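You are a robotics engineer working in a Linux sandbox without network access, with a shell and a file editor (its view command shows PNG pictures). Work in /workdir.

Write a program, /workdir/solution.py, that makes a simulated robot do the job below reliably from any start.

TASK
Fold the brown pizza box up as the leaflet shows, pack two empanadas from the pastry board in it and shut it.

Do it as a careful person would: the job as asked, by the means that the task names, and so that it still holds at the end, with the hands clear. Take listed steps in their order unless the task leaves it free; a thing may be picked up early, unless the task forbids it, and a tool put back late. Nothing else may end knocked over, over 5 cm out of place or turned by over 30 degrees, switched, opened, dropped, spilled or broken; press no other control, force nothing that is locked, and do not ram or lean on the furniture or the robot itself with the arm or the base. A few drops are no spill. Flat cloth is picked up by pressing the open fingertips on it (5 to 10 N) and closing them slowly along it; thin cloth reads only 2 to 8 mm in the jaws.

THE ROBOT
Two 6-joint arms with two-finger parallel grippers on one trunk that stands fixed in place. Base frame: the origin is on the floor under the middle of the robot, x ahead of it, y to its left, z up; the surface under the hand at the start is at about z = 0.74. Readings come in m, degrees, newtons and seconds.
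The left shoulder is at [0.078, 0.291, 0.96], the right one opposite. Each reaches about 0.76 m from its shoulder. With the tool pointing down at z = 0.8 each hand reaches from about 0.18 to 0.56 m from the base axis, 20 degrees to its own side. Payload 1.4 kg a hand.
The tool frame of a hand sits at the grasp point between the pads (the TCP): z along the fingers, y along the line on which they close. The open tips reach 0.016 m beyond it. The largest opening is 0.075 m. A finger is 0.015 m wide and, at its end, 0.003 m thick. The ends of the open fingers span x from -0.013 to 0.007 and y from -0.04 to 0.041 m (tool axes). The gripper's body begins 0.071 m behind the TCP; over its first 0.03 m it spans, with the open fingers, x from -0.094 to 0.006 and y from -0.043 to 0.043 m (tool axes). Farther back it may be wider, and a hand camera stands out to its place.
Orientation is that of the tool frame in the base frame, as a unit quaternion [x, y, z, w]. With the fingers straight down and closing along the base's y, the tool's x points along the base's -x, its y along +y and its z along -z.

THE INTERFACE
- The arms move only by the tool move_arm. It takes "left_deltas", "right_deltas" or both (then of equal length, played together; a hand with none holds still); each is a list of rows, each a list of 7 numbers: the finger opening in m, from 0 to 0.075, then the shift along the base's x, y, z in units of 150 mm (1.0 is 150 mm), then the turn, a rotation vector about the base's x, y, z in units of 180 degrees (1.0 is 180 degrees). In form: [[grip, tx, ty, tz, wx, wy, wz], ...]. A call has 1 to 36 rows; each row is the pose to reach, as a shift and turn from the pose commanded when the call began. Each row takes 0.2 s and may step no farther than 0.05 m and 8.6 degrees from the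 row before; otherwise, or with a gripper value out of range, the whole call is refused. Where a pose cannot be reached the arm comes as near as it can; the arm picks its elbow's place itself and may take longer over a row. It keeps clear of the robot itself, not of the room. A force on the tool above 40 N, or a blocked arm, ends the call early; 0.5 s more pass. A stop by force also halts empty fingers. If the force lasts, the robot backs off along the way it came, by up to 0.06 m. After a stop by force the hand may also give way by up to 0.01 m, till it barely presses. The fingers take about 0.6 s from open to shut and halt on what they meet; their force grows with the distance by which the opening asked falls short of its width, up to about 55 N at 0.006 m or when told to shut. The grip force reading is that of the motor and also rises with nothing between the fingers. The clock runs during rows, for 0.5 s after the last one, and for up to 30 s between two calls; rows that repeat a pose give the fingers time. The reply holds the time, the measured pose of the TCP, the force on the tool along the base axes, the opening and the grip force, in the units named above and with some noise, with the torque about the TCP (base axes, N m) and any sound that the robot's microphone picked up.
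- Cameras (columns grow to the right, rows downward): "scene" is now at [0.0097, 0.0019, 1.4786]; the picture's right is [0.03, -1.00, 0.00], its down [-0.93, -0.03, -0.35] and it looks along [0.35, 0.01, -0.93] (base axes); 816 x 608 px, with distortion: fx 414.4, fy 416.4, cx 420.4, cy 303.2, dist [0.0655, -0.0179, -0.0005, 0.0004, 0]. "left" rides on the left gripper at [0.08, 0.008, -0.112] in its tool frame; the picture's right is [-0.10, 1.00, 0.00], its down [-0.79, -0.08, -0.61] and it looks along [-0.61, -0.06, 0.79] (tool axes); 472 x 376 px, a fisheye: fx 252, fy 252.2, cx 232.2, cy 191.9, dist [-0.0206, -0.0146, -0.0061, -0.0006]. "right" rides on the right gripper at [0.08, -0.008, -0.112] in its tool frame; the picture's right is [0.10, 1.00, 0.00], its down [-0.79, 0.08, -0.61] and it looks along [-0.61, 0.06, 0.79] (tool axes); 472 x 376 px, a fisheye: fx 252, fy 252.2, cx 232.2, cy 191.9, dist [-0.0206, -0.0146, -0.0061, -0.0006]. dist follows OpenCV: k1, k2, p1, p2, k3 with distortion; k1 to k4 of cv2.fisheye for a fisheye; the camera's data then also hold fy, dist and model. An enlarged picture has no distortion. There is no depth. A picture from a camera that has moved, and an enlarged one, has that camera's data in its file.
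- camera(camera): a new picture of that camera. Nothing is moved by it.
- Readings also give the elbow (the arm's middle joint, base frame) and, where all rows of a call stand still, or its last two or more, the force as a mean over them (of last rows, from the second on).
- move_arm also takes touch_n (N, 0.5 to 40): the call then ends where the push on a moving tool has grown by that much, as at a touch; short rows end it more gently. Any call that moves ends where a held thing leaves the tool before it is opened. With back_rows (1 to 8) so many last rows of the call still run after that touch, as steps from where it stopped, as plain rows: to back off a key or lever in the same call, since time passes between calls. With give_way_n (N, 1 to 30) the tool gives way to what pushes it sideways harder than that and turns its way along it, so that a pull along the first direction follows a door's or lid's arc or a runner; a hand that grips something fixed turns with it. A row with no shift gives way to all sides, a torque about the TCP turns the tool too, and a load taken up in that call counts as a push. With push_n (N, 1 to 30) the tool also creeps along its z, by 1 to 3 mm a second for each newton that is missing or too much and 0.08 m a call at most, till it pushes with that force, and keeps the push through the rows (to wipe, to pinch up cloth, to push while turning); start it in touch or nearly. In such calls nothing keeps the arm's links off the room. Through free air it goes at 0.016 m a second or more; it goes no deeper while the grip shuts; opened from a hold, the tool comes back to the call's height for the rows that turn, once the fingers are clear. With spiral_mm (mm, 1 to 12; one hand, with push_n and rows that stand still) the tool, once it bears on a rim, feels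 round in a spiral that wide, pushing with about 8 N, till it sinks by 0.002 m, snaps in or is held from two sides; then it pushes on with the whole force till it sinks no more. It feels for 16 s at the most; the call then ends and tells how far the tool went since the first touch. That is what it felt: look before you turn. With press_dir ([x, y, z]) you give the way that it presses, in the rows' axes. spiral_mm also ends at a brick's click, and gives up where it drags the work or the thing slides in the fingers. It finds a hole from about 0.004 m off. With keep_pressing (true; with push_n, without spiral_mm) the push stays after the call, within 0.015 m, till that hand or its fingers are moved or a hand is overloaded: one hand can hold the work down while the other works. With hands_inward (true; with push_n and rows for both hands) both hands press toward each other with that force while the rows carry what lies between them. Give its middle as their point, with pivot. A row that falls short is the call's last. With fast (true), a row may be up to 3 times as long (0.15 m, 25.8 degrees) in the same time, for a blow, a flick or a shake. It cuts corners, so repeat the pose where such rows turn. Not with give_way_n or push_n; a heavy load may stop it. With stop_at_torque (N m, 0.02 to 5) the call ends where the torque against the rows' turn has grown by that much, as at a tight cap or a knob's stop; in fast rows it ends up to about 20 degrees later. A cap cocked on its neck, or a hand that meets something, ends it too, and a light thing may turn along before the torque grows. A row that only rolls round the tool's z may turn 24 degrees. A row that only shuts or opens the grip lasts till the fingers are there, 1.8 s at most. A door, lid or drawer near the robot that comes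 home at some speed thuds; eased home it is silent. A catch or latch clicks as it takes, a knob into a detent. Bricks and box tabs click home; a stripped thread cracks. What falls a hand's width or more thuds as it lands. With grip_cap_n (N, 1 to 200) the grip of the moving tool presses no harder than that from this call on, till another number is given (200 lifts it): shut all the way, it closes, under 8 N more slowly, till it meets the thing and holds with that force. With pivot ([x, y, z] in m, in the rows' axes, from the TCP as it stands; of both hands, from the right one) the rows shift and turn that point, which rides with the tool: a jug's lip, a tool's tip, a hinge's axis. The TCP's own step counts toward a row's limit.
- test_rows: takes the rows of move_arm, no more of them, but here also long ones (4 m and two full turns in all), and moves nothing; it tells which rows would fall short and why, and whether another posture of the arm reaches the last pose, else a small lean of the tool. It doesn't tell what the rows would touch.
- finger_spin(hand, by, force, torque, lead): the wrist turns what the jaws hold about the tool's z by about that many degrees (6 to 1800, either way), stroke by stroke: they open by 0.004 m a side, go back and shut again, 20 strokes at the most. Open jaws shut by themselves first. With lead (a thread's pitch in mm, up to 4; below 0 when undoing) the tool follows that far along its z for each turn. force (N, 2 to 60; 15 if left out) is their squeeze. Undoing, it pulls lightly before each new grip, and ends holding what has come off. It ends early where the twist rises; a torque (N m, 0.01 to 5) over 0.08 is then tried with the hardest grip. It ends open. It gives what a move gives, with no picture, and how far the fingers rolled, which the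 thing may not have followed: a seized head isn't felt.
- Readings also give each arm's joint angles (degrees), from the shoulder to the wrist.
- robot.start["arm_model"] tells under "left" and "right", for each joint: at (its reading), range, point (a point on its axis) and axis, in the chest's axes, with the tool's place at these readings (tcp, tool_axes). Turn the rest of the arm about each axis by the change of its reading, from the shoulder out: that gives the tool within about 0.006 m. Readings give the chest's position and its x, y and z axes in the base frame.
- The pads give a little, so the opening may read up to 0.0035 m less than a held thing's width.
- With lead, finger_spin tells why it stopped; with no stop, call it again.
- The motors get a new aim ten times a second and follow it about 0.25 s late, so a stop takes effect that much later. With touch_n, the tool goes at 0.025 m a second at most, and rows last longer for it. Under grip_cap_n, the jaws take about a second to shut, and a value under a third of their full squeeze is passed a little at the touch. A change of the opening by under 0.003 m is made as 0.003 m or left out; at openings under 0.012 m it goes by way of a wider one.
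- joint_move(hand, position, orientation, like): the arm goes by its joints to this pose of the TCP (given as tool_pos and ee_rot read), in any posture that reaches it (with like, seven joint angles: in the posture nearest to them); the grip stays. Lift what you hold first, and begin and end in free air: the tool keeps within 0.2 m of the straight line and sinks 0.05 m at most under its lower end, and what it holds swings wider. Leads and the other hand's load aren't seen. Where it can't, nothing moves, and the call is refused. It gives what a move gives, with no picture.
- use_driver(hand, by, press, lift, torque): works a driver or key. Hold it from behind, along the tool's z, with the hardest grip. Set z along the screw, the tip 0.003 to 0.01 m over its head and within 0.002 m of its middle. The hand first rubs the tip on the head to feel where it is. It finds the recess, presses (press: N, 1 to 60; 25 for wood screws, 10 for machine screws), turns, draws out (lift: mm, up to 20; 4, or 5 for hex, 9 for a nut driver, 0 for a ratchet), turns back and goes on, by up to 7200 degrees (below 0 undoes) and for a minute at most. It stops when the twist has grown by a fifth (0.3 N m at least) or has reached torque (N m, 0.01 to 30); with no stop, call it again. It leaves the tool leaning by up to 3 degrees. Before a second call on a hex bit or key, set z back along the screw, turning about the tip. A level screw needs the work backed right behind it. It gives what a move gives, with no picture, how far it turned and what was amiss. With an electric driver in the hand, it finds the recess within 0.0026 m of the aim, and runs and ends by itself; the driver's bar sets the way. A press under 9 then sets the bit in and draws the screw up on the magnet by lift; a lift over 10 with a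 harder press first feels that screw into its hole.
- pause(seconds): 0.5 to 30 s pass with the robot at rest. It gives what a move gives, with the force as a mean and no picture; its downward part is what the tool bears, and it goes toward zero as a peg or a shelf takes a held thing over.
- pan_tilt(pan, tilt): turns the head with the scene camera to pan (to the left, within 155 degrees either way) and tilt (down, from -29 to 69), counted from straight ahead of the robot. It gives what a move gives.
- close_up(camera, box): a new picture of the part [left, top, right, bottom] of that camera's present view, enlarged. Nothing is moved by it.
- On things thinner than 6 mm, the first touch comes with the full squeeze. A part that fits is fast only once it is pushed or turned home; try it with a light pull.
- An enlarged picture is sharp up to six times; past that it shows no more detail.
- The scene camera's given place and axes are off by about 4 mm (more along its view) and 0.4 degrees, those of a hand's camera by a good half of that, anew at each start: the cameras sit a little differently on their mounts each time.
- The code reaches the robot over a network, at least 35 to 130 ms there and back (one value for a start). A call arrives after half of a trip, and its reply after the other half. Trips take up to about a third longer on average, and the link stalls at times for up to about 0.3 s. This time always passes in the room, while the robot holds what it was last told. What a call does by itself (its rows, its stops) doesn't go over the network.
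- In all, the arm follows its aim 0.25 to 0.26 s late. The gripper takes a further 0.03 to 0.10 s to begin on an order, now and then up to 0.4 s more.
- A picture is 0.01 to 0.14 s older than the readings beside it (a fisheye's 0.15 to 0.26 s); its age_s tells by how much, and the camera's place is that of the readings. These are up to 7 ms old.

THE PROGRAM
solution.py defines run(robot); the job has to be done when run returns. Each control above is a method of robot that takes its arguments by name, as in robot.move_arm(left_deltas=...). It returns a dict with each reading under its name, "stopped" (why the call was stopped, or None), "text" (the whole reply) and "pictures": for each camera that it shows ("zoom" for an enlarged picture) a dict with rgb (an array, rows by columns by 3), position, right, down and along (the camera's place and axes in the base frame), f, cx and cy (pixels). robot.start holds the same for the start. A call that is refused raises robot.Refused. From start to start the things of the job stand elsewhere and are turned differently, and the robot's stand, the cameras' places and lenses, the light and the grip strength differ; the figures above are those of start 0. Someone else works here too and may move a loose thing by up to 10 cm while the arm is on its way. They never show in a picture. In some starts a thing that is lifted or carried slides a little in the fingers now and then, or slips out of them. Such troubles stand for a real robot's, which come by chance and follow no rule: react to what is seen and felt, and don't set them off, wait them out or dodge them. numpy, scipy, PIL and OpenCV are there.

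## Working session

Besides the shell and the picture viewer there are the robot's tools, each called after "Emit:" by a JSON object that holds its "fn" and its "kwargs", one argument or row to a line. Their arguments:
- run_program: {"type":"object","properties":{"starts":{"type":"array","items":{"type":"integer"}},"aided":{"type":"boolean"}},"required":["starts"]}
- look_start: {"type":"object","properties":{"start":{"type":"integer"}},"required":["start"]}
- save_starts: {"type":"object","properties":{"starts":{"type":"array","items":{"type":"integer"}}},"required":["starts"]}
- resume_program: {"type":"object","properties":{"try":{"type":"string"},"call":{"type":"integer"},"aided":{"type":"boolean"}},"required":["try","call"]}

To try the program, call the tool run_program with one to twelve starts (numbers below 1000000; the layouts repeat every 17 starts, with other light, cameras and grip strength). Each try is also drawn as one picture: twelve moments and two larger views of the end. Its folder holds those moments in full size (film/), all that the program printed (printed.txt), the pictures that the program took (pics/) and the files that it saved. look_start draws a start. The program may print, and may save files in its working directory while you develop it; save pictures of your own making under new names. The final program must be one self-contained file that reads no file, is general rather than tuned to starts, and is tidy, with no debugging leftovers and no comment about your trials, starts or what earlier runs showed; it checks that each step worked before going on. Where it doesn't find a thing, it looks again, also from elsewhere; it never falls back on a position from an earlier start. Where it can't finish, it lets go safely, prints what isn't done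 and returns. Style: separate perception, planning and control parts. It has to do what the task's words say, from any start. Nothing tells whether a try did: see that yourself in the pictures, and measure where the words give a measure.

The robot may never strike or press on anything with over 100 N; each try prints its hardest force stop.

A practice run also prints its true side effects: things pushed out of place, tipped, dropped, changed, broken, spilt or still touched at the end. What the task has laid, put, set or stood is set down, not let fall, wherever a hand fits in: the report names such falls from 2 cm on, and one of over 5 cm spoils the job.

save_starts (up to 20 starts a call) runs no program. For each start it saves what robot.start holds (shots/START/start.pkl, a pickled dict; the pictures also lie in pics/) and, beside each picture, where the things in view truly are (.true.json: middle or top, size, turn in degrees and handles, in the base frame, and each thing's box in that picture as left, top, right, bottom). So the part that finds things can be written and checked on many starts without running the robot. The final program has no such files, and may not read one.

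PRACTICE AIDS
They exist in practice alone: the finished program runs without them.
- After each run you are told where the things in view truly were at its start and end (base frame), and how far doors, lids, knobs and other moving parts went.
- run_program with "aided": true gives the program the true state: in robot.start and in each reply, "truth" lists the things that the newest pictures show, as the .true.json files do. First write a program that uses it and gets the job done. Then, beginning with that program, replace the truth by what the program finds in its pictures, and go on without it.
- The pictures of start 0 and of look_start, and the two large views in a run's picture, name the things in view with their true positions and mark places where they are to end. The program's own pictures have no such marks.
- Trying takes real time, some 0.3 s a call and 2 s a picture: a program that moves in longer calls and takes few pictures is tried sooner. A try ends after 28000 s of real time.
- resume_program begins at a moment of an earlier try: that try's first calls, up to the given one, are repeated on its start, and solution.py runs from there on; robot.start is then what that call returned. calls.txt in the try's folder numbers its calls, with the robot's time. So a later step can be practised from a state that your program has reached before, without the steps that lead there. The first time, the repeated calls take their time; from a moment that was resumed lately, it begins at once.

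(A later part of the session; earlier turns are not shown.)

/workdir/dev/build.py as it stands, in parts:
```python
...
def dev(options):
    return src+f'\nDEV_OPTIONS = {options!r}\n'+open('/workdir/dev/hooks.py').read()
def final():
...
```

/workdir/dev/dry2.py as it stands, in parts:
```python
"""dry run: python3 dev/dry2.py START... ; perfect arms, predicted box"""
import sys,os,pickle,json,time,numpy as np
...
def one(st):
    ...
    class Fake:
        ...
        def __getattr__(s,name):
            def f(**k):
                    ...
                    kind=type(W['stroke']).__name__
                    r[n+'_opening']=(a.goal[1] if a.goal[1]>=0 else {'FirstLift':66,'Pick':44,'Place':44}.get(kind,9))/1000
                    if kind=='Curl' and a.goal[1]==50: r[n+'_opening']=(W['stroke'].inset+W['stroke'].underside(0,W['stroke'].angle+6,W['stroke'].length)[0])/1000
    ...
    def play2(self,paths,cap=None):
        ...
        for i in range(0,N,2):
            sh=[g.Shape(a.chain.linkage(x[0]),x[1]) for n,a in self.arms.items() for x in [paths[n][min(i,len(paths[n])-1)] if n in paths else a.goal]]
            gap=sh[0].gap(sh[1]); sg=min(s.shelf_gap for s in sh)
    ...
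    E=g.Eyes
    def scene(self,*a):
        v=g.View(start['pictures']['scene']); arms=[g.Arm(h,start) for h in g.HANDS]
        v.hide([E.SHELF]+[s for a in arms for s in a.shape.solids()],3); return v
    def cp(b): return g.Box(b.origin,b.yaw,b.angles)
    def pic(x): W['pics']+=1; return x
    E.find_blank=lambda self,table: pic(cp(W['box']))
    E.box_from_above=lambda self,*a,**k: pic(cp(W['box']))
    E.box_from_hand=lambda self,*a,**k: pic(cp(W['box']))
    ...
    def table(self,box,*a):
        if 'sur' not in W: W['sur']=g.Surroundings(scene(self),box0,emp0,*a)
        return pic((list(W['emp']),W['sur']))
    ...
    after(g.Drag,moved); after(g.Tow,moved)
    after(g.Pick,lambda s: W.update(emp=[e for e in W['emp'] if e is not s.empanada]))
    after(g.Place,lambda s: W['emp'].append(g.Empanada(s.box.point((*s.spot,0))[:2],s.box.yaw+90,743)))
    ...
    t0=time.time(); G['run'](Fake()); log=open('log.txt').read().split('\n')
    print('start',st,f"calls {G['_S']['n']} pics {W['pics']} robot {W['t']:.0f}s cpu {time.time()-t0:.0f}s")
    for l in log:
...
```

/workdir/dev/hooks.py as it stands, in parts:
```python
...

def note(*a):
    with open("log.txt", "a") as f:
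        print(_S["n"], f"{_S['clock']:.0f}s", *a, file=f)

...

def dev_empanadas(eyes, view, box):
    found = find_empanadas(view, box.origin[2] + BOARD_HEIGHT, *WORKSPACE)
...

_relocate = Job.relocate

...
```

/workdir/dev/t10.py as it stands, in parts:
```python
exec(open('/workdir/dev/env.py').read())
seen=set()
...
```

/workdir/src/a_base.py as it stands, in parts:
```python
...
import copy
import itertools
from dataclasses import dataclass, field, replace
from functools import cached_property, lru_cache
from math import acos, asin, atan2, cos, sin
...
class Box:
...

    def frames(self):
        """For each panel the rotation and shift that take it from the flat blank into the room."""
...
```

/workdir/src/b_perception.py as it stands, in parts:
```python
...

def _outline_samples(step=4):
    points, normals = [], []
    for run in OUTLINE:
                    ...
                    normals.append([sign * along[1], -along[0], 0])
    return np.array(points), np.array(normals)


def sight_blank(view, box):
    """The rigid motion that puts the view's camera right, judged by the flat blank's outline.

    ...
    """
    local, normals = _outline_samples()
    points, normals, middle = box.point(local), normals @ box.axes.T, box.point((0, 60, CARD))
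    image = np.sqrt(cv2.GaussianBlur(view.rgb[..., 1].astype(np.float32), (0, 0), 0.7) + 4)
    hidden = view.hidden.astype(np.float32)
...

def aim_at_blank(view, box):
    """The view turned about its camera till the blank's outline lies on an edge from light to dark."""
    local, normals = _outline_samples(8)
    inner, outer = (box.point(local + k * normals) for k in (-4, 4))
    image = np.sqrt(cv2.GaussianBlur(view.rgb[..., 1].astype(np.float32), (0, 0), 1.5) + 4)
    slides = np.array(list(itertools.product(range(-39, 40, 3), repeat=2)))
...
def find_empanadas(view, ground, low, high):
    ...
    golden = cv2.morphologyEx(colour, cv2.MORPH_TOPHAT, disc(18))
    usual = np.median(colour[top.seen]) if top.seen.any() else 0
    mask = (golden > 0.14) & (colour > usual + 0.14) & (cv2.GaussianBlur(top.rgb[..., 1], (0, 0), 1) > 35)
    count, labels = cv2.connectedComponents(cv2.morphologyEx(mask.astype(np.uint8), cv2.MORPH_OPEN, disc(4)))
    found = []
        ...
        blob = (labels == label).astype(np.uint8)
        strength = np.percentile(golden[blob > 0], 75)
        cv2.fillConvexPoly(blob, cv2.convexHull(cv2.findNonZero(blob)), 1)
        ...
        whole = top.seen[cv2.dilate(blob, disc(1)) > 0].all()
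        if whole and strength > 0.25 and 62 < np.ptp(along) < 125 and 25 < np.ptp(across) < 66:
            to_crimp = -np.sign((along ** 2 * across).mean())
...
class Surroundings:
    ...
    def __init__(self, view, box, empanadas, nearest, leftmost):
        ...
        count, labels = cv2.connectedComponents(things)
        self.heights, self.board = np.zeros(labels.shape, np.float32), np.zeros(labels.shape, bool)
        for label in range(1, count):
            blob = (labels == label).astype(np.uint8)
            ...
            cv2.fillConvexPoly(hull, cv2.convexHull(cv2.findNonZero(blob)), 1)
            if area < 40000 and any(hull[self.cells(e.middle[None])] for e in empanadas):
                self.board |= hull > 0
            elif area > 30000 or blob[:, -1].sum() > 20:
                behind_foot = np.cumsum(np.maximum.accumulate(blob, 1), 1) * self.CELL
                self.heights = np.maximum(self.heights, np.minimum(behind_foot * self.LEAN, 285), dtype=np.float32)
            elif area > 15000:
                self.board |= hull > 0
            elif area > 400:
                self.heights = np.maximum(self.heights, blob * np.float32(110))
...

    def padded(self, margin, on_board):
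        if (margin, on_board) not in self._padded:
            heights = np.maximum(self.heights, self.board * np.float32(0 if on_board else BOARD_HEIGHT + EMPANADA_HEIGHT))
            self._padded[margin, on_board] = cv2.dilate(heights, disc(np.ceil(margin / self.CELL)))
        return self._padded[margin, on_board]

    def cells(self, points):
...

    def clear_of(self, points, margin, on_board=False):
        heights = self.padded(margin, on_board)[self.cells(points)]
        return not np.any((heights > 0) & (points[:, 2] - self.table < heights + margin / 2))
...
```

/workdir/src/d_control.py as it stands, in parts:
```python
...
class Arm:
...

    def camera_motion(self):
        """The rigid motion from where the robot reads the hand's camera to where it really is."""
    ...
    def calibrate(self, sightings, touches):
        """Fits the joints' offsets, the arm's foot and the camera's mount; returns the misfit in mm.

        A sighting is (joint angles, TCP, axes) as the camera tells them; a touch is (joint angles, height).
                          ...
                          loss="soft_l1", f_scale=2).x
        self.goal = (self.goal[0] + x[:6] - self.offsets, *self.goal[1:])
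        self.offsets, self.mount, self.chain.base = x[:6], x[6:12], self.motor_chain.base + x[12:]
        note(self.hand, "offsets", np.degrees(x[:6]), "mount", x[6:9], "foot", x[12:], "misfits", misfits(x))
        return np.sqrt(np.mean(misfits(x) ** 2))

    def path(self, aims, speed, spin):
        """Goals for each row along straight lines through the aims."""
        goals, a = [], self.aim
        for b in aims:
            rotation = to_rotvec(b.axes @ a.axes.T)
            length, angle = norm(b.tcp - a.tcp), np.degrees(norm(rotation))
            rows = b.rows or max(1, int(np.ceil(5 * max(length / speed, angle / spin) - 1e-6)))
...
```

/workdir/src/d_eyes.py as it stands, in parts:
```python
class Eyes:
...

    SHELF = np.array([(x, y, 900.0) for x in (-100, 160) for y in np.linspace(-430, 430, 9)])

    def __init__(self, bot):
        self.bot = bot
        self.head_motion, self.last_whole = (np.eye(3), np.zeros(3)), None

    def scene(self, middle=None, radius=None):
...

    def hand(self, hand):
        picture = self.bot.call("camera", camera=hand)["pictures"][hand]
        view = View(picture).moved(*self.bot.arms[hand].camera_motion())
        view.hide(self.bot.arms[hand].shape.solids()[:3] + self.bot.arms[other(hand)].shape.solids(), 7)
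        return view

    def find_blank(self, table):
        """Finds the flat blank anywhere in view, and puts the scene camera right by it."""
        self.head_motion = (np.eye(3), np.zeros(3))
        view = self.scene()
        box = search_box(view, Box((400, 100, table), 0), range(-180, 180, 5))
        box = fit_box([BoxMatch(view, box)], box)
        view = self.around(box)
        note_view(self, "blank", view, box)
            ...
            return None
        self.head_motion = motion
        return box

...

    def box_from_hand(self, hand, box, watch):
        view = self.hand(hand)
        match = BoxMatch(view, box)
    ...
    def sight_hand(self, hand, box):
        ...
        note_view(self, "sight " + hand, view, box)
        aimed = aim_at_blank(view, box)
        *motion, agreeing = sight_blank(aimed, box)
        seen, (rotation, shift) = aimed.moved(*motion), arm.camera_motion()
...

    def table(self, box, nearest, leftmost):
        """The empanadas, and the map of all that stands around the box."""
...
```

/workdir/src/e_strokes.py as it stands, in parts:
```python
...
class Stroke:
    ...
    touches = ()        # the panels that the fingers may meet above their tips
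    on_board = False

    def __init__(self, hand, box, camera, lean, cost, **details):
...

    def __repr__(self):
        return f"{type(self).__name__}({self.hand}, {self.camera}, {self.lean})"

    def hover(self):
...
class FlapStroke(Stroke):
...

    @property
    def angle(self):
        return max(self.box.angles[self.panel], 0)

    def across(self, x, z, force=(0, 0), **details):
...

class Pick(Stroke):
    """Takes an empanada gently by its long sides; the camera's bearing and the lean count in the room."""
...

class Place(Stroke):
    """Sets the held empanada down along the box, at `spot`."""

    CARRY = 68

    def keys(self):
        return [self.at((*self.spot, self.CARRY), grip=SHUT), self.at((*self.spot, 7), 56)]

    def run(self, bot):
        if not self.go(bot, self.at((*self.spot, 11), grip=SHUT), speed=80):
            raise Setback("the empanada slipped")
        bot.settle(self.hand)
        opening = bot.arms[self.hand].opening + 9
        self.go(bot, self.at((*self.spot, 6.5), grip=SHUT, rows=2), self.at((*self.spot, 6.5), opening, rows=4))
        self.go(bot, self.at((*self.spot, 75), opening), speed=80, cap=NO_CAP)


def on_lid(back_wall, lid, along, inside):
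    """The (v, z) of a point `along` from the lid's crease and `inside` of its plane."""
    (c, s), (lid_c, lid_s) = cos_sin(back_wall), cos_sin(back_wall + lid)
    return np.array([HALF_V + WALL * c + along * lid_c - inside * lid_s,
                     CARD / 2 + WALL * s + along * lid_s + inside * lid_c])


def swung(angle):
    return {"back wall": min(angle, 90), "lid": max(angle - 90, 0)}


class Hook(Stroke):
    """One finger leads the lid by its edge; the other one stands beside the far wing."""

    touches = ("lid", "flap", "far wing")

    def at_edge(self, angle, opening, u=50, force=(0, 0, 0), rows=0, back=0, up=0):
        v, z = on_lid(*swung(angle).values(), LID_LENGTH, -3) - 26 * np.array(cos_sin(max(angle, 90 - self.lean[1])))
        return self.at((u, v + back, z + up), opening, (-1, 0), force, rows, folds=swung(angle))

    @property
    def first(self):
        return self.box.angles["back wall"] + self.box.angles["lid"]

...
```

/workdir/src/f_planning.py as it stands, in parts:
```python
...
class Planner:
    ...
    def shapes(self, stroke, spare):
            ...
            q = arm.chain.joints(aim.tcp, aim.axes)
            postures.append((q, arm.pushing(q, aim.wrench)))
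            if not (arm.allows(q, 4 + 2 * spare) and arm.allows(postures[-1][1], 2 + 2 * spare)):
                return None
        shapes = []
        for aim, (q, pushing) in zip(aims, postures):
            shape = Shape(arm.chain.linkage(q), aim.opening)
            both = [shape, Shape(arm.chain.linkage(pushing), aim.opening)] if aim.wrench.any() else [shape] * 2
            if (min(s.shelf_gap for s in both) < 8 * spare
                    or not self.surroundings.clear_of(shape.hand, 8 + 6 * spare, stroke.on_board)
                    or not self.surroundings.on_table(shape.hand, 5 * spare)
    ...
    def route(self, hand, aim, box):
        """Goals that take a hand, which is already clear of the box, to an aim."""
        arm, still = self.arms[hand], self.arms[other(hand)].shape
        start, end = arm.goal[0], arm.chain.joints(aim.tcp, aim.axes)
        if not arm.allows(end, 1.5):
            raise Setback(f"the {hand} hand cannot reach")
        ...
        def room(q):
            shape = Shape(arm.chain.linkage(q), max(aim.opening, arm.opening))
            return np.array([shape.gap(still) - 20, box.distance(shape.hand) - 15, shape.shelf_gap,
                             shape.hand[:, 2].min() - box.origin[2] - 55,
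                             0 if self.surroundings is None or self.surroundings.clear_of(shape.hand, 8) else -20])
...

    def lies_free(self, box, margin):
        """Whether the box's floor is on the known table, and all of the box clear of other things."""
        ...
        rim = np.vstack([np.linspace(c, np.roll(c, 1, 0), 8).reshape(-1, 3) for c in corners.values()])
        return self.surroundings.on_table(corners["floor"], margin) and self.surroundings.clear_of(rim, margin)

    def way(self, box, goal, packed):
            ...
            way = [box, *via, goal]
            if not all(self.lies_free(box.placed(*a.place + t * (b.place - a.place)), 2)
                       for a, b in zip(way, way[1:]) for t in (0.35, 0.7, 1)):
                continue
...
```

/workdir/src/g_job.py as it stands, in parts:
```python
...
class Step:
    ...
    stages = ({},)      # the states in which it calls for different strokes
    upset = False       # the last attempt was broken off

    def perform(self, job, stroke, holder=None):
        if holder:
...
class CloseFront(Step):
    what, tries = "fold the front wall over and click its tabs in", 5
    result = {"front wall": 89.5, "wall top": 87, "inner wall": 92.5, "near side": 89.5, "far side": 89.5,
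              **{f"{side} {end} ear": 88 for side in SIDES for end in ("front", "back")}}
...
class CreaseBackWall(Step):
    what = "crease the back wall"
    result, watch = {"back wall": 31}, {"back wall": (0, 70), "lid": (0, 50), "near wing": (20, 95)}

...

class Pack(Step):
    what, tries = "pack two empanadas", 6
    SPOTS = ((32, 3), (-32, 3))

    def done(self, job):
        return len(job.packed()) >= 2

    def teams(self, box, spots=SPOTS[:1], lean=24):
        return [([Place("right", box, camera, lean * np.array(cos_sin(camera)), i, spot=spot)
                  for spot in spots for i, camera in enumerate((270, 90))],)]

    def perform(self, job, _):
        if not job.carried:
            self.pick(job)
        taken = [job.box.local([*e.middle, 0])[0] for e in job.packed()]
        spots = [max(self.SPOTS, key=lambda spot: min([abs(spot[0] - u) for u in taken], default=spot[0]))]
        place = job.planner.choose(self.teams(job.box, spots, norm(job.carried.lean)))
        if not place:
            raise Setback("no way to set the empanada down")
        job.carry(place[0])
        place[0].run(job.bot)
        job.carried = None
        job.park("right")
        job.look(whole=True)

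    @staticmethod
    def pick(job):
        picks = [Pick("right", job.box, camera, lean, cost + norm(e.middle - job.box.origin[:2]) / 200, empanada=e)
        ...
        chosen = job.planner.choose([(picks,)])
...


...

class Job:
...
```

```bash
cd /workdir && python3 - <<'E'
def sub(p,a,b,n=1):
    s=open(p).read(); assert s.count(a)>=1,(p,a); assert n!=1 or s.count(a)==1,(p,a,s.count(a)); open(p,'w').write(s.replace(a,b))
B='src/b_perception.py'
sub(B,'''    usual = np.median(colour[top.seen]) if top.seen.any() else 0
    mask = (golden > 0.14) & (colour > usual + 0.14) & (cv2.GaussianBlur(top.rgb[..., 1], (0, 0), 1) > 35)
''','''    mask = (golden > 0.14) & (colour > 0.2) & (cv2.GaussianBlur(top.rgb[..., 1], (0, 0), 1) > 35)
''')
sub(B,'strength = np.percentile(golden[blob > 0], 75)','strength = np.percentile(colour[blob > 0], 75)')
sub(B,'strength > 0.25 and','strength > 0.36 and')
sub(B,'''def _outline_samples(step=4):
    points, normals = [], []''','''def outline_samples(box, nearest, step):
    """Points on the flat blank's edge, with their outward normals, that have the table beside them."""
    points, normals = [], []''')
sub(B,'''    return np.array(points), np.array(normals)


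def sight_blank(view, box):''','''    points, normals = box.point(points), np.array(normals) @ box.axes.T
    beside_table = points[:, 0] + 10 * normals[:, 0] > nearest
    return points[beside_table], normals[beside_table]


def sight_blank(view, box, nearest):''')
sub(B,'''    local, normals = _outline_samples()
    points, normals, middle = box.point(local), normals @ box.axes.T, box.point((0, 60, CARD))
''','''    (points, normals), middle = outline_samples(box, nearest, 4), box.point((0, 60, CARD))
''')
sub(B,'def aim_at_blank(view, box):','def aim_at_blank(view, box, nearest):')
sub(B,'''    local, normals = _outline_samples(8)
    inner, outer = (box.point(local + k * normals) for k in (-4, 4))
''','''    points, normals = outline_samples(box, nearest, 8)
    inner, outer = points - 4 * normals, points + 4 * normals
''')
sub(B,'''            if area < 40000 and any(hull[self.cells(e.middle[None])] for e in empanadas):
                self.board |= hull > 0
            elif area > 30000 or blob[:, -1].sum() > 20:''','''            food = any(hull[self.cells(e.middle[None])] for e in empanadas)
            if area > 40000 or (blob[:, -1].sum() > 20 and not food):''')
sub(B,'''            elif area > 15000:
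                self.board |= hull > 0
''','''            elif area > 12000 or food:
                self.food |= hull > 0
                self.board |= (hull > 0) & (area > 12000)
''')
sub(B,'''        self.heights, self.board = np.zeros(labels.shape, np.float32), np.zeros(labels.shape, bool)
''','''        self.heights, (self.food, self.board) = np.zeros(labels.shape, np.float32), np.zeros((2, *labels.shape), bool)
''')
sub(B,'''    def padded(self, margin, on_board):
        if (margin, on_board) not in self._padded:
            heights = np.maximum(self.heights, self.board * np.float32(0 if on_board else BOARD_HEIGHT + EMPANADA_HEIGHT))
            self._padded[margin, on_board] = cv2.dilate(heights, disc(np.ceil(margin / self.CELL)))
        return self._padded[margin, on_board]
''','''    def padded(self, margin, at_food):
        if (margin, at_food) not in self._padded:
            heights = np.maximum(self.heights, self.food * np.float32(0 if at_food else BOARD_HEIGHT + EMPANADA_HEIGHT))
            self._padded[margin, at_food] = cv2.dilate(heights, disc(np.ceil(margin / self.CELL)))
        return self._padded[margin, at_food]
''')
sub(B,'''    def clear_of(self, points, margin, on_board=False):
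        heights = self.padded(margin, on_board)[self.cells(points)]''','''    def clear_of(self, points, margin, at_food=False):
        heights = self.padded(margin, at_food)[self.cells(points)]''')

Ey='src/d_eyes.py'
sub(Ey,'''        self.head_motion, self.last_whole = (np.eye(3), np.zeros(3)), None
''','''        self.head_motion, self.last_whole, self.table_edges = (np.eye(3), np.zeros(3)), None, None
''')
sub(Ey,'''        """Finds the flat blank anywhere in view, and puts the scene camera right by it."""
        self.head_motion = (np.eye(3), np.zeros(3))
        view = self.scene()
        box = search_box(view, Box((400, 100, table), 0), range(-180, 180, 5))
        box = fit_box([BoxMatch(view, box)], box)
''','''        """Finds the flat blank anywhere in view and the table's edges, and puts the scene camera right."""
        self.head_motion, self.table_edges = (np.eye(3), np.zeros(3)), None
        whole = self.scene()
        box = search_box(whole, Box((400, 100, table), 0), range(-180, 180, 5))
        box = fit_box([BoxMatch(whole, box)], box)
''')
sub(Ey,'sight_blank(view, box)\n        note("blank"','sight_blank(view, box, find_table_edges(whole, box)[0])\n        note("blank"')
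sub(Ey,'''        self.head_motion = motion
''','''        self.head_motion, self.table_edges = motion, find_table_edges(whole.moved(*motion), box)
        note("edges", self.table_edges)
''')
sub(Ey,'''    def hand(self, hand):
        picture = self.bot.call("camera", camera=hand)["pictures"][hand]
        view = View(picture).moved(*self.bot.arms[hand].camera_motion())
        view.hide(self.bot.arms[hand].shape.solids()[:3] + self.bot.arms[other(hand)].shape.solids(), 7)
        return view
''','''    def hand(self, hand, loaded=False):
        picture, arm = self.bot.call("camera", camera=hand)["pictures"][hand], self.bot.arms[hand]
        view, pose = View(picture).moved(*arm.camera_motion()), arm.pose
        load = [self.LOAD @ pose.axes.T + pose.tcp] if loaded else []
        view.hide(arm.shape.solids()[:3] + self.bot.arms[other(hand)].shape.solids() + load, 7)
        return view
''')
sub(Ey,'''for y in np.linspace(-430, 430, 9)])
''','''for y in np.linspace(-430, 430, 9)])
    LOAD = np.array([(x, y, z - 0.4 * x) for x in (-55, 60) for y in (-28, 28) for z in (-14, 20)])
''')
sub(Ey,'''    def box_from_hand(self, hand, box, watch):
        view = self.hand(hand)''','''    def box_from_hand(self, hand, box, watch, loaded):
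        view = self.hand(hand, loaded)''')
sub(Ey,'''        aimed = aim_at_blank(view, box)
        *motion, agreeing = sight_blank(aimed, box)''','''        aimed = aim_at_blank(view, box, self.table_edges[0])
        *motion, agreeing = sight_blank(aimed, box, self.table_edges[0])''')
s=open(Ey).read(); s=s[:s.index('    def table(self')]+'''    def table(self, box):
        """The empanadas, and the map of all that stands around the box."""
        view, table = self.scene(), box.origin[2]
        note_view(self, "whole", view, box, {}, {})
        empanadas = find_empanadas(view, table + BOARD_HEIGHT, *WORKSPACE)
        surroundings = Surroundings(view, box, empanadas, *self.table_edges)
        for empanada in empanadas:
            if not surroundings.board[surroundings.cells(empanada.middle[None])][0]:
                foot = table + CARD * box.holds(empanada.middle)
                empanada.middle += (empanada.middle - view.origin[:2]) * (empanada.foot - foot) / (view.origin[2] - foot)
                empanada.foot = foot
        note_food(empanadas)
        return empanadas, surroundings

    def empanada_under(self, hand, empanada):
        view = self.hand(hand)
        note_view(self, "pick", view, None, empanada, {})
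        found = find_empanadas(view, empanada.foot, empanada.middle - 130, empanada.middle + 130)
        note_food(found)
        found = [e for e in found if norm(e.middle - empanada.middle) < 30 and abs(wrap(2 * (e.yaw - empanada.yaw))) < 50]
        if not found:
            raise Setback("the empanada is not where it was")
        return found[0]
'''
open(Ey,'w').write(s)
sub('src/a_base.py','''    def frames(self):''','''    def holds(self, xy):
        return bool(np.all(np.abs(self.local([*xy, 0])[:2]) < (HALF_U, HALF_V)))

    def frames(self):''')

C='src/d_control.py'
sub(C,'''    def camera_motion(self):''','''    def shapes(self, q, opening, wrench=NO_WRENCH):
        """The arm as it really is, and as the robot takes it to be when it checks a command against itself."""
        return (Shape(self.chain.linkage(q), opening),
                Shape(self.motor_chain.linkage(self.pushing(q, wrench) - self.offsets), opening))

    def camera_motion(self):''')
sub(C,'''        """Fits the joints' offsets, the arm's foot and the camera's mount; returns the misfit in mm.
''','''        """Fits the joints' offsets, the arm's foot and the camera's mount; False if the data disagree.
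''')
sub(C,'''        self.goal = (self.goal[0] + x[:6] - self.offsets, *self.goal[1:])
        self.offsets, self.mount, self.chain.base = x[:6], x[6:12], self.motor_chain.base + x[12:]
        note(self.hand, "offsets", np.degrees(x[:6]), "mount", x[6:9], "foot", x[12:], "misfits", misfits(x))
        return np.sqrt(np.mean(misfits(x) ** 2))
''','''        note(self.hand, "offsets", np.degrees(x[:6]), "mount", x[6:9], "foot", x[12:], "misfits", misfits(x))
        errors = np.linalg.norm(misfits(x)[:6 * len(sightings)].reshape(-1, 6), axis=1)
        if errors.max() > 12:
            del sightings[errors.argmax()]
            return len(sightings) >= 3 and self.calibrate(sightings, touches)
        self.goal = (self.goal[0] + x[:6] - self.offsets, *self.goal[1:])
        self.offsets, self.mount, self.chain.base = x[:6], x[6:12], self.motor_chain.base + x[12:]
        return True
''')

S='src/e_strokes.py'
sub(S,'    on_board = False\n','    at_food = False\n')
s=open(S).read(); i=s.index('class Pick(Stroke):'); j=s.index('def on_lid(')
s=s[:i]+'''class Place(Stroke):
    """Sets a held empanada down along the box, at `spot`."""

    CARRY = 66

    def keys(self):
        return [self.at((*self.spot, self.CARRY), 44, grip=SHUT), self.at((*self.spot, 7), 56)]

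    def run(self, bot):
        if not self.go(bot, self.at((*self.spot, 11), grip=SHUT), speed=80):
            raise Setback("the empanada slipped")
        bot.settle(self.hand)
        opening = bot.arms[self.hand].opening + 9
        self.go(bot, self.at((*self.spot, 6.5), grip=SHUT, rows=2), self.at((*self.spot, 6.5), opening, rows=4))
        self.go(bot, self.at((*self.spot, 75), opening), speed=80, cap=NO_CAP)


class Fetch(Stroke):
    """Takes an empanada gently by its long sides and carries it to where `place` begins.

    The camera's bearing and the lean count in the room.
    """

    at_food = True

    def around(self, up, opening, rows=0):
        axes = leaning(self.lean) @ turn(Z, self.camera - 180) @ DOWN
        return Aim(np.r_[self.empanada.middle, self.empanada.foot + 4.5 + up] - axes @ TIP, axes, opening, rows=rows)

    def lifted(self):
        return self.around(self.box.origin[2] + Place.CARRY - self.empanada.foot - 4.5, SHUT)

    def keys(self):
        start, end = self.lifted(), self.place.hover()
        rotation = to_rotvec(end.axes @ start.axes.T)
        return [self.around(65, WIDEST), self.around(0, WIDEST),
                *(Aim(start.tcp + t * (end.tcp - start.tcp), from_rotvec(t * rotation) @ start.axes, 44)
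                  for t in (0.2, 0.4, 0.6, 0.8))]

    def aim_at(self, empanada):
        self.empanada, self.camera = empanada, self.camera + wrap(2 * (empanada.yaw - self.camera)) / 2
        self.lean = norm(self.lean) * np.array(cos_sin(self.camera))

    def holds(self, bot):
        return 28 < bot.arms[self.hand].opening < 62

    def run(self, bot):
        self.go(bot, self.around(36, WIDEST))
        bot.settle(self.hand)
        self.go(bot, self.around(0, WIDEST), speed=80)
        bot.settle(self.hand, 2)
        self.go(bot, self.around(0, SHUT, 12), cap=3)
        if not self.holds(bot):
            self.let_go(bot)
            raise Setback("the empanada is not in the fingers")
        for aim, speed in ((self.lifted(), 80), (self.place.hover(), 120)):
            if not (self.go(bot, aim, speed=speed) and self.holds(bot)):
                raise Setback("the empanada slipped")

    def put_back(self, bot):
        if self.go(bot, self.lifted(), self.around(1, SHUT), speed=100):
            self.let_go(bot)

    def let_go(self, bot):
        self.go(bot, self.around(0, WIDEST, 4), self.around(65, WIDEST))


'''+s[j:]
open(S,'w').write(s)

P='src/f_planning.py'
sub(P,'''            postures.append((q, arm.pushing(q, aim.wrench)))
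            if not (arm.allows(q, 4 + 2 * spare) and arm.allows(postures[-1][1], 2 + 2 * spare)):
                return None
        shapes = []
        for aim, (q, pushing) in zip(aims, postures):
            shape = Shape(arm.chain.linkage(q), aim.opening)
            both = [shape, Shape(arm.chain.linkage(pushing), aim.opening)] if aim.wrench.any() else [shape] * 2
            if (min(s.shelf_gap for s in both) < 8 * spare
                    or not self.surroundings.clear_of(shape.hand, 8 + 6 * spare, stroke.on_board)''','''            postures.append(q)
            if not (arm.allows(q, 4 + 2 * spare) and arm.allows(arm.pushing(q, aim.wrench), 2 + 2 * spare)):
                return None
        shapes = []
        for aim, q in zip(aims, postures):
            shape, asked = both = arm.shapes(q, aim.opening, aim.wrench)
            if (min(shape.shelf_gap + 8, asked.shelf_gap) < 8 * spare
                    or not self.surroundings.clear_of(shape.hand, 8 + 6 * spare, stroke.at_food)''')
sub(P,'''        arm, still = self.arms[hand], self.arms[other(hand)].shape
''','''        arm, still = self.arms[hand], self.arms[other(hand)]
        still = still.shapes(*still.goal)
''')
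sub(P,'''            shape = Shape(arm.chain.linkage(q), max(aim.opening, arm.opening))
            return np.array([shape.gap(still) - 20, box.distance(shape.hand) - 15, shape.shelf_gap,
''','''            shape, asked = arm.shapes(q, max(aim.opening, arm.opening))
            return np.array([min(shape.gap(still[0]), asked.gap(still[1])) - 20, box.distance(shape.hand) - 15,
                             min(shape.shelf_gap + 8, asked.shelf_gap),
''')
sub(P,'''        return self.surroundings.on_table(corners["floor"], margin) and self.surroundings.clear_of(rim, margin)
''','''        return (self.surroundings.on_table(corners["floor"], margin - overhang)
                and self.surroundings.clear_of(rim, margin))
''')
sub(P,'def lies_free(self, box, margin):','def lies_free(self, box, margin, overhang=0):')
sub(P,'''            if not all(self.lies_free(box.placed(*a.place + t * (b.place - a.place)), 2)
                       for a, b in zip(way, way[1:]) for t in (0.35, 0.7, 1)):''','''            if not all(self.lies_free(box.placed(*a.place + t * (b.place - a.place)), 0, overhang=25)
                       for a, b in zip(way, way[1:]) for t in (0.25, 0.5, 0.75, 1)):''')

G='src/g_job.py'
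s=open(G).read(); i=s.index('class Pack(Step):'); j=s.index('class ShutLid(Step):')
s=s[:i]+'''class Pack(Step):
    what, tries = "pack two empanadas", 7
    SPOTS = ((32, 3), (-32, 3))

    def done(self, job):
        return len(job.packed()) >= 2

    def teams(self, box, spot=SPOTS[0], lean=24):
        return [([Place("right", box, camera, lean * np.array(cos_sin(camera)), i / 2, spot=spot)
                  for i, camera in enumerate((270, 90))],)]

    def perform(self, job, _):
        fetch = self.plan(job)
        job.travel("right", fetch.hover())
        fetch.aim_at(job.eyes.empanada_under("right", fetch.empanada))
        try:
            fetch.run(job.bot)
            fetch.place.box = job.glance("right", loaded=True)
            fetch.place.run(job.bot)
        except Setback:
            if fetch.holds(job.bot):
                fetch.put_back(job.bot)
            raise
        job.park("right")
        job.look(whole=True)

    def plan(self, job):
        """An empanada that lies in the box but in the way of a second one is put right first."""
        box = job.box
        settled = [e for e in job.packed()
                   if abs(box.local([*e.middle, 0])[0]) > 18 and abs(wrap(2 * (e.yaw - box.yaw - 90))) < 40]
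        spot = self.SPOTS[any(box.local([*e.middle, 0])[0] > 0 for e in settled)]
        fetches = [Fetch("right", box, camera, lean, cost + place.cost + 9 * (not box.holds(e.middle))
                         + norm(e.middle - box.origin[:2]) / 200, empanada=e, place=place)
                   for e in job.empanadas if not any(e is s for s in settled)
                   for camera, lean, cost in level_stances((e.yaw + 180, e.yaw), (24, 14, 32, 4))
                   for place in self.teams(box, spot, norm(lean))[0][0] if job.planner.shapes(place, 0)]
        chosen = job.planner.choose([(self.weigh(fetches),)])
        if not chosen:
            raise Setback("no empanada is seen within reach")
        self.tried.append(chosen[0].stance)
        return chosen[0]


'''+s[j:]
open(G,'w').write(s)
sub(G,'''    upset = False       # the last attempt was broken off

''','''    headroom = 80       # how high a hand has to rise to be clear of the box

    def __init__(self):
        self.upset, self.tried = False, []      # the last attempt was broken off; the stances that failed

    def weigh(self, strokes):
        for stroke in strokes:
            stroke.cost += self.tried.count(stroke.stance)
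        return strokes

''')
s=open(G).read()
import re
s=re.sub(r'(    def __init__\(self, (side|side, end|panel, enough)\):\n)',r'\1        super().__init__()\n',s)
open(G,'w').write(s)
sub(S,'''    def __repr__(self):
        return f"{type(self).__name__}({self.hand}, {self.camera}, {self.lean})"
''','''    @property
    def stance(self):
        return type(self), self.hand, round(self.camera / 20), *np.round(self.lean / 8)
''')
sub(G,'''        self.tried.append(chosen[0].stance)
        return chosen[0]''','''        self.chosen = chosen
        return chosen[0]''')
sub(G,'''        self.upset, self.tried = False, []      # the last attempt was broken off; the stances that failed
''','''        self.upset = False      # the last attempt was broken off
        self.chosen = ()        # its strokes
        self.failed = []        # the stances of attempts that were broken off
''')
sub(G,'self.tried.count','self.failed.count')
sub(G,'''    what, tries = "fold the front wall over and click its tabs in", 5
''','''    what, tries, headroom = "fold the front wall over and click its tabs in", 5, 110
''')
sub(G,'''    what = "crease the back wall"
''','''    what, headroom = "crease the back wall", 190
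''')
sub(G,'''    what, tries = "shut the lid", 6
''','''    what, tries, headroom = "shut the lid", 6, 210
''')
s=open(G).read(); i=s.index('class Job:')
s=s[:i]+'''class Job:
    TABLE = 740.0
    GAZES = ((15, 62), (40, 55), (-20, 55), (10, 45))       # pan and tilt

    def __init__(self, robot):
        self.bot = Bot(robot)
        self.eyes, self.planner = Eyes(self.bot), Planner(self.bot.arms)
        self.box, self.empanadas = Box((400, 100, self.TABLE), 0), []
        self.sightings = {hand: ([], []) for hand in HANDS}
        self.steps = make_steps()

    def prepare(self):
        self.persist("find the box", self.survey)
        nearer = min(HANDS, key=lambda hand: norm(self.bot.arms[hand].chain.base - self.box.origin))
        self.persist("calibrate an arm", lambda: self.calibrate(nearer))
        first_place = self.box.origin
        self.persist("move the box within reach", self.relocate)
        for hand in (other(nearer), nearer) if norm(self.box.origin - first_place) > 60 else (other(nearer),):
            self.persist("calibrate an arm", lambda: self.calibrate(hand))

    def work(self):
        while self.steps:
            self.achieve(self.steps[0])
            self.steps.pop(0)

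    def persist(self, what, action, tries=4):
        for _ in range(tries):
            try:
                return action()
            except Setback as setback:
                note("SETBACK", what, setback)
                self.recover(Step())
        raise GiveUp(f"could not {what}")

    def achieve(self, step):
        for _ in range(step.tries):
            if step.done(self):
                break
            note_step(self, step)
            try:
                step.perform(self, *self.strokes_for(step))
                step.upset = False
            except Setback as setback:
                note("SETBACK", step.what, setback)
                step.upset = True
                step.failed += [stroke.stance for stroke in step.chosen]
                self.recover(step)
        if step.needed and not step.done(self):
            raise GiveUp(f"could not {step.what}")
        self.box = self.box.folded({name: angle for name, angle in step.result.items() if name not in step.watch})

    def strokes_for(self, step):
        for _ in range(3):
            step.chosen = self.planner.choose([list(map(step.weigh, team)) for team in step.teams(self.box)]) or ()
            if step.chosen:
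                note("strokes", step.chosen)
                return step.chosen
            self.park()
            self.look(whole=True)
            self.relocate()
        raise Setback("the hands cannot reach")

    # Seeing

    def survey(self):
        self.park()
        for pan, tilt in self.GAZES:
            self.bot.call("pan_tilt", pan=pan, tilt=tilt)
            box = self.eyes.find_blank(self.TABLE)
            if box:
                self.box = box
                return self.look(whole=True)
        raise Setback("the blank is not seen")

    def look(self, watch=None, guess=None, whole=False):
        self.box = self.eyes.box_from_above(self.box, watch or {}, guess or {})
        note_look(self, "look", self.box, watch)
        if whole:
            self.empanadas, self.planner.surroundings = self.eyes.table(self.box)

    def glance(self, hand, watch=None, loaded=False):
        box = self.eyes.box_from_hand(hand, self.box, watch or {}, loaded)
        note_look(self, "glance " + hand, box, watch)
        return box

    def packed(self):
        return [e for e in self.empanadas if np.all(np.abs(self.box.local([*e.middle, 0])[:2]) < (56, 30))]

    def calibrate(self, hand):
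        """Finds where the hand really is from its camera's views of the flat blank, and from a touch."""
        arm, (sightings, touches) = self.bot.arms[hand], self.sightings[hand]
        way, fresh = 1 if hand == "left" else -1, []
        for bearing, v in ((90, 60), (170, 20), (240, 110), (130, -20)):
            cameras = [180 + way * (bearing + more - 180) for more in (0, 20, -20)]
            views = [Peer(hand, self.box, camera, lean, cost + i / 2, place=(u, way * v, 72))
                     for i, u in enumerate((0, -50, 50))
                     for camera, lean, cost in stances(cameras, (0, -15, -30, 15), (0, 15 * way, 30 * way))]
            chosen = self.planner.choose([(views,)], spare=1)
            if chosen:
                self.travel(hand, chosen[0].hover())
                self.bot.settle(hand, 1)
                fresh += self.eyes.sight_hand(hand, self.box)
        self.park(hand)
        before = self.box
        self.look()
        if norm(self.box.place - before.place) > 3:
            raise Setback("the blank has moved")
        sightings += fresh
        if len(sightings) < 3 or not arm.calibrate(sightings, touches):
            raise Setback("too few views of the blank agree")
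        chosen = self.planner.choose([(holders(hand, self.box, [(0, 20 * way), (-50, 60 * way)], 6),)])
        if chosen:
            self.bring(chosen[0])
            chosen[0].run(self.bot)
            touches.append((arm.joints - arm.offsets, self.TABLE + CARD - 0.5))
            arm.calibrate(sightings, touches)
            self.park(hand)

    # Moving

    def travel(self, hand, aim):
        self.bot.play({hand: self.planner.route(hand, aim, self.box)}, NO_CAP)

    def bring(self, stroke, watch=None):
        """Takes the hand to the stroke's start, and sets the stroke by what the hand's camera sees there."""
        self.travel(stroke.hand, stroke.hover())
        stroke.box = self.glance(stroke.hand, watch)

    def lift(self, hand, height):
        """Lets go, takes the load off the hand and raises it straight up, as far as it can go of that way."""
        arm = self.bot.arms[hand]
        aim, up = arm.aim, self.TABLE + height - arm.shape.hand[:, 2].min()
        opening = min(arm.opening + 10, WIDEST) if aim.opening == SHUT else aim.opening
        while up > 0 and not arm.allows(arm.chain.joints(aim.tcp + up * Z, aim.axes), 2):
            up -= 10
        if up > 12 or aim.wrench.any() or aim.opening == SHUT:
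            self.bot.move({hand: [Aim(aim.tcp, aim.axes, opening, rows=3),
                                  Aim(aim.tcp + max(up, 0) * Z, aim.axes, opening)]}, speed=120)

    def park(self, first="left", only=False, height=Step.headroom):
        for hand in (first,) if only else (first, other(first)):
            place = np.array(self.planner.PARK[hand], float)
            if norm(self.bot.arms[hand].aim.tcp - place) > 40:
                self.lift(hand, height)
                self.travel(hand, Aim(place, DOWN))

    def relocate(self):
        needs, angles = [], {}
        for step in self.steps:
            needs += [(step.teams, {**angles, **stage}) for stage in (step.stages if needs else ({}, *step.stages[1:]))]
            angles = {**angles, **step.result}
        stroke = self.planner.relocation(self.box, needs, packed=bool(self.packed()))
        if not stroke:
            raise Setback("no place for the box")
        if norm((stroke.way[-1].place - self.box.place) * (1, 1, 2.5)) > 8:
            self.bring(stroke)
            stroke.run(self.bot)
            self.box = stroke.way[-1]
            self.park(stroke.hand)
            self.look(whole=True)

    def recover(self, step):
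        """Gets the hands clear after a setback, and looks what has become of things."""
        for first, height in zip(HANDS * 2, [step.headroom] * 2 + [Step.headroom] * 2):
            try:
                self.park(first, height=height)
                return self.look(step.watch, step.result, whole=True) if self.eyes.table_edges else None
            except Setback as setback:
                note("SETBACK in recovery", setback)
        raise GiveUp("could not get the hands clear and see the box again")

    def let_go(self):
        for hand in HANDS:
            with suppress(Setback):
                self.lift(hand, Step.headroom)


def run(robot):
    job = Job(robot)
    try:
        job.prepare()
        job.work()
    except GiveUp as reason:
        job.let_go()
        print(f"Gave up: {reason}. Not done: {'; '.join(step.what for step in job.steps)}.")
'''
open(G,'w').write(s)
sub('src/a_base.py','import itertools\n','import itertools\nfrom contextlib import suppress\n')

H='dev/hooks.py'
s=open(H).read(); i=s.index('def dev_empanadas'); j=s.index('_relocate = Job.relocate')
s=s[:i]+'''def note_food(found):
    true = [(np.round(1000 * np.array(t["centre"])), round(t["yaw"] % 180)) for t in _S["things"] if t["name"] == "empanada"]
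    note("empanadas", [(e.middle, e.foot, round(e.yaw)) for e in found], "TRUE", true)


Stroke.__repr__ = lambda self: f"{type(self).__name__}({self.hand}, {self.camera:.0f}, {self.lean})"
'''+s[j:]
s=s.replace('''def note(*a):
    with open("log.txt", "a") as f:
        print(_S["n"], f"{_S['clock']:.0f}s", *a, file=f)''','''def note(*a):
    with open("log.txt", "a") as f:
        print(_S["n"], f"{_S['clock']:.0f}s", " ".join(map(str, a)).replace("array", "").replace("np.float64", ""), file=f)''')
open(H,'w').write(s)
sub('dev/env.py','on_board','at_food')

D='dev/dry2.py'
s=open(D).read()
s=s.replace("'Pick':44,'Place':44","'Fetch':44,'Place':44")
i=s.index('    def scene(self,*a):'); j=s.index('    def cp(b)')
s=s[:i]+'''    import glob,cv2
    whole=None
    for p in sorted(glob.glob('/workdir/runs/07[1-9]*/views/00*.pkl')):
        if int(p.split('/')[3].split('start')[1])%17==st:
            d=G['_load'](p)
            if d['tag']=='whole':
                whole=d['view']; whole.rgb=cv2.imdecode(whole.rgb,1); bits,shape=whole.hidden; whole.hidden=np.unpackbits(bits)[:shape[0]*shape[1]].reshape(shape); W['box']=d['box']; break
    def scene(self,*a):
        if whole: return whole
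        v=g.View(start['pictures']['scene']); arms=[g.Arm(h,start) for h in g.HANDS]
        v.hide([E.SHELF]+[s for a in arms for s in a.shape.solids()],3); return v
'''+s[j:]
s=s.replace("    E.find_blank=lambda self,table: pic(cp(W['box']))\n","""    def fb(self,table): self.table_edges=g.find_table_edges(scene(self),W['box']); return pic(cp(W['box']))
    E.find_blank=fb
""")
s=s.replace("box0,emp0,*a)","box0,emp0,*self.table_edges)")
s=s.replace("after(g.Pick,","after(g.Fetch,")
s=s.replace("sh=[g.Shape(a.chain.linkage(x[0]),x[1])","sh=[a.shapes(*x)[1]")
s=s.replace("print('start',st,","print('start',st,'whole' if whole else 'startpic',")
open(D,'w').write(s)
E
(timeout 550 python3 dev/dry2.py 0 1 2 3 4 5 > /tmp/d1.txt 2>&1 &  timeout 550 python3 dev/dry2.py 6 7 9 10 11 15 > /tmp/d2.txt 2>&1; wait); cat /tmp/d1.txt /tmp/d2.txt | cut -c1-170
```

```text
Traceback (most recent call last):
  File "/workdir/dev/dry2.py", line 83, in <module>
    for st in sys.argv[1:]: one(int(st))
                            ~~~^^^^^^^^^
  File "/workdir/dev/dry2.py", line 43, in one
    whole=d['view']; whole.rgb=cv2.imdecode(whole.rgb,1); bits,shape=whole.hidden; whole.hidden=np.unpackbits(bits)[:shape[0]*shape[1]].reshape(shape); W['box']=d['box'];
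                               ~~~~~~~~~~~~^^^^^^^^^^^^^
cv2.error: OpenCV(4.12.0) /io/opencv/modules/imgcodecs/src/loadsave.cpp:1266: error: (-215:Assertion failed) !buf.empty() in function 'imdecode_'

Traceback (most recent call last):
  File "/workdir/dev/dry2.py", line 83, in <module>
    for st in sys.argv[1:]: one(int(st))
                            ~~~^^^^^^^^^
  File "/workdir/dev/dry2.py", line 43, in one
    whole=d['view']; whole.rgb=cv2.imdecode(whole.rgb,1); bits,shape=whole.hidden; whole.hidden=np.unpackbits(bits)[:shape[0]*shape[1]].reshape(shape); W['box']=d['box'];
                               ~~~~~~~~~~~~^^^^^^^^^^^^^
cv2.error: OpenCV(4.12.0) /io/opencv/modules/imgcodecs/src/loadsave.cpp:1266: error: (-215:Assertion failed) !buf.empty() in function 'imdecode_'
```

```bash
cd /workdir && python3 - <<'E'
exec(open('/workdir/dev/env.py').read())
for d in views('071*','whole'):
    raw=_load(d['path'])
    if raw['view'].rgb is None:
        raw['view'].rgb=cv2.imencode('.png',d['view'].rgb)[1]; _dump(raw,d['path'])
E
(timeout 550 python3 dev/dry2.py 0 1 2 3 4 5 > /tmp/d1.txt 2>&1 &  timeout 550 python3 dev/dry2.py 6 7 9 10 11 15 > /tmp/d2.txt 2>&1; wait); cat /tmp/d1.txt /tmp/d2.txt | cut -c1-170
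```

```text
Traceback (most recent call last):
  File "/workdir/dev/dry2.py", line 83, in <module>
    for st in sys.argv[1:]: one(int(st))
                            ~~~^^^^^^^^^
  File "/workdir/dev/dry2.py", line 41, in one
    d=G['_load'](p)
  File "solution.py", line 2499, in _load
  File "solution.py", line 2489, in persistent_load
KeyError: 'robot'
Traceback (most recent call last):
  File "/workdir/dev/dry2.py", line 83, in <module>
    for st in sys.argv[1:]: one(int(st))
                            ~~~^^^^^^^^^
  File "/workdir/dev/dry2.py", line 41, in one
    d=G['_load'](p)
  File "solution.py", line 2499, in _load
  File "solution.py", line 2489, in persistent_load
KeyError: 'robot'
```

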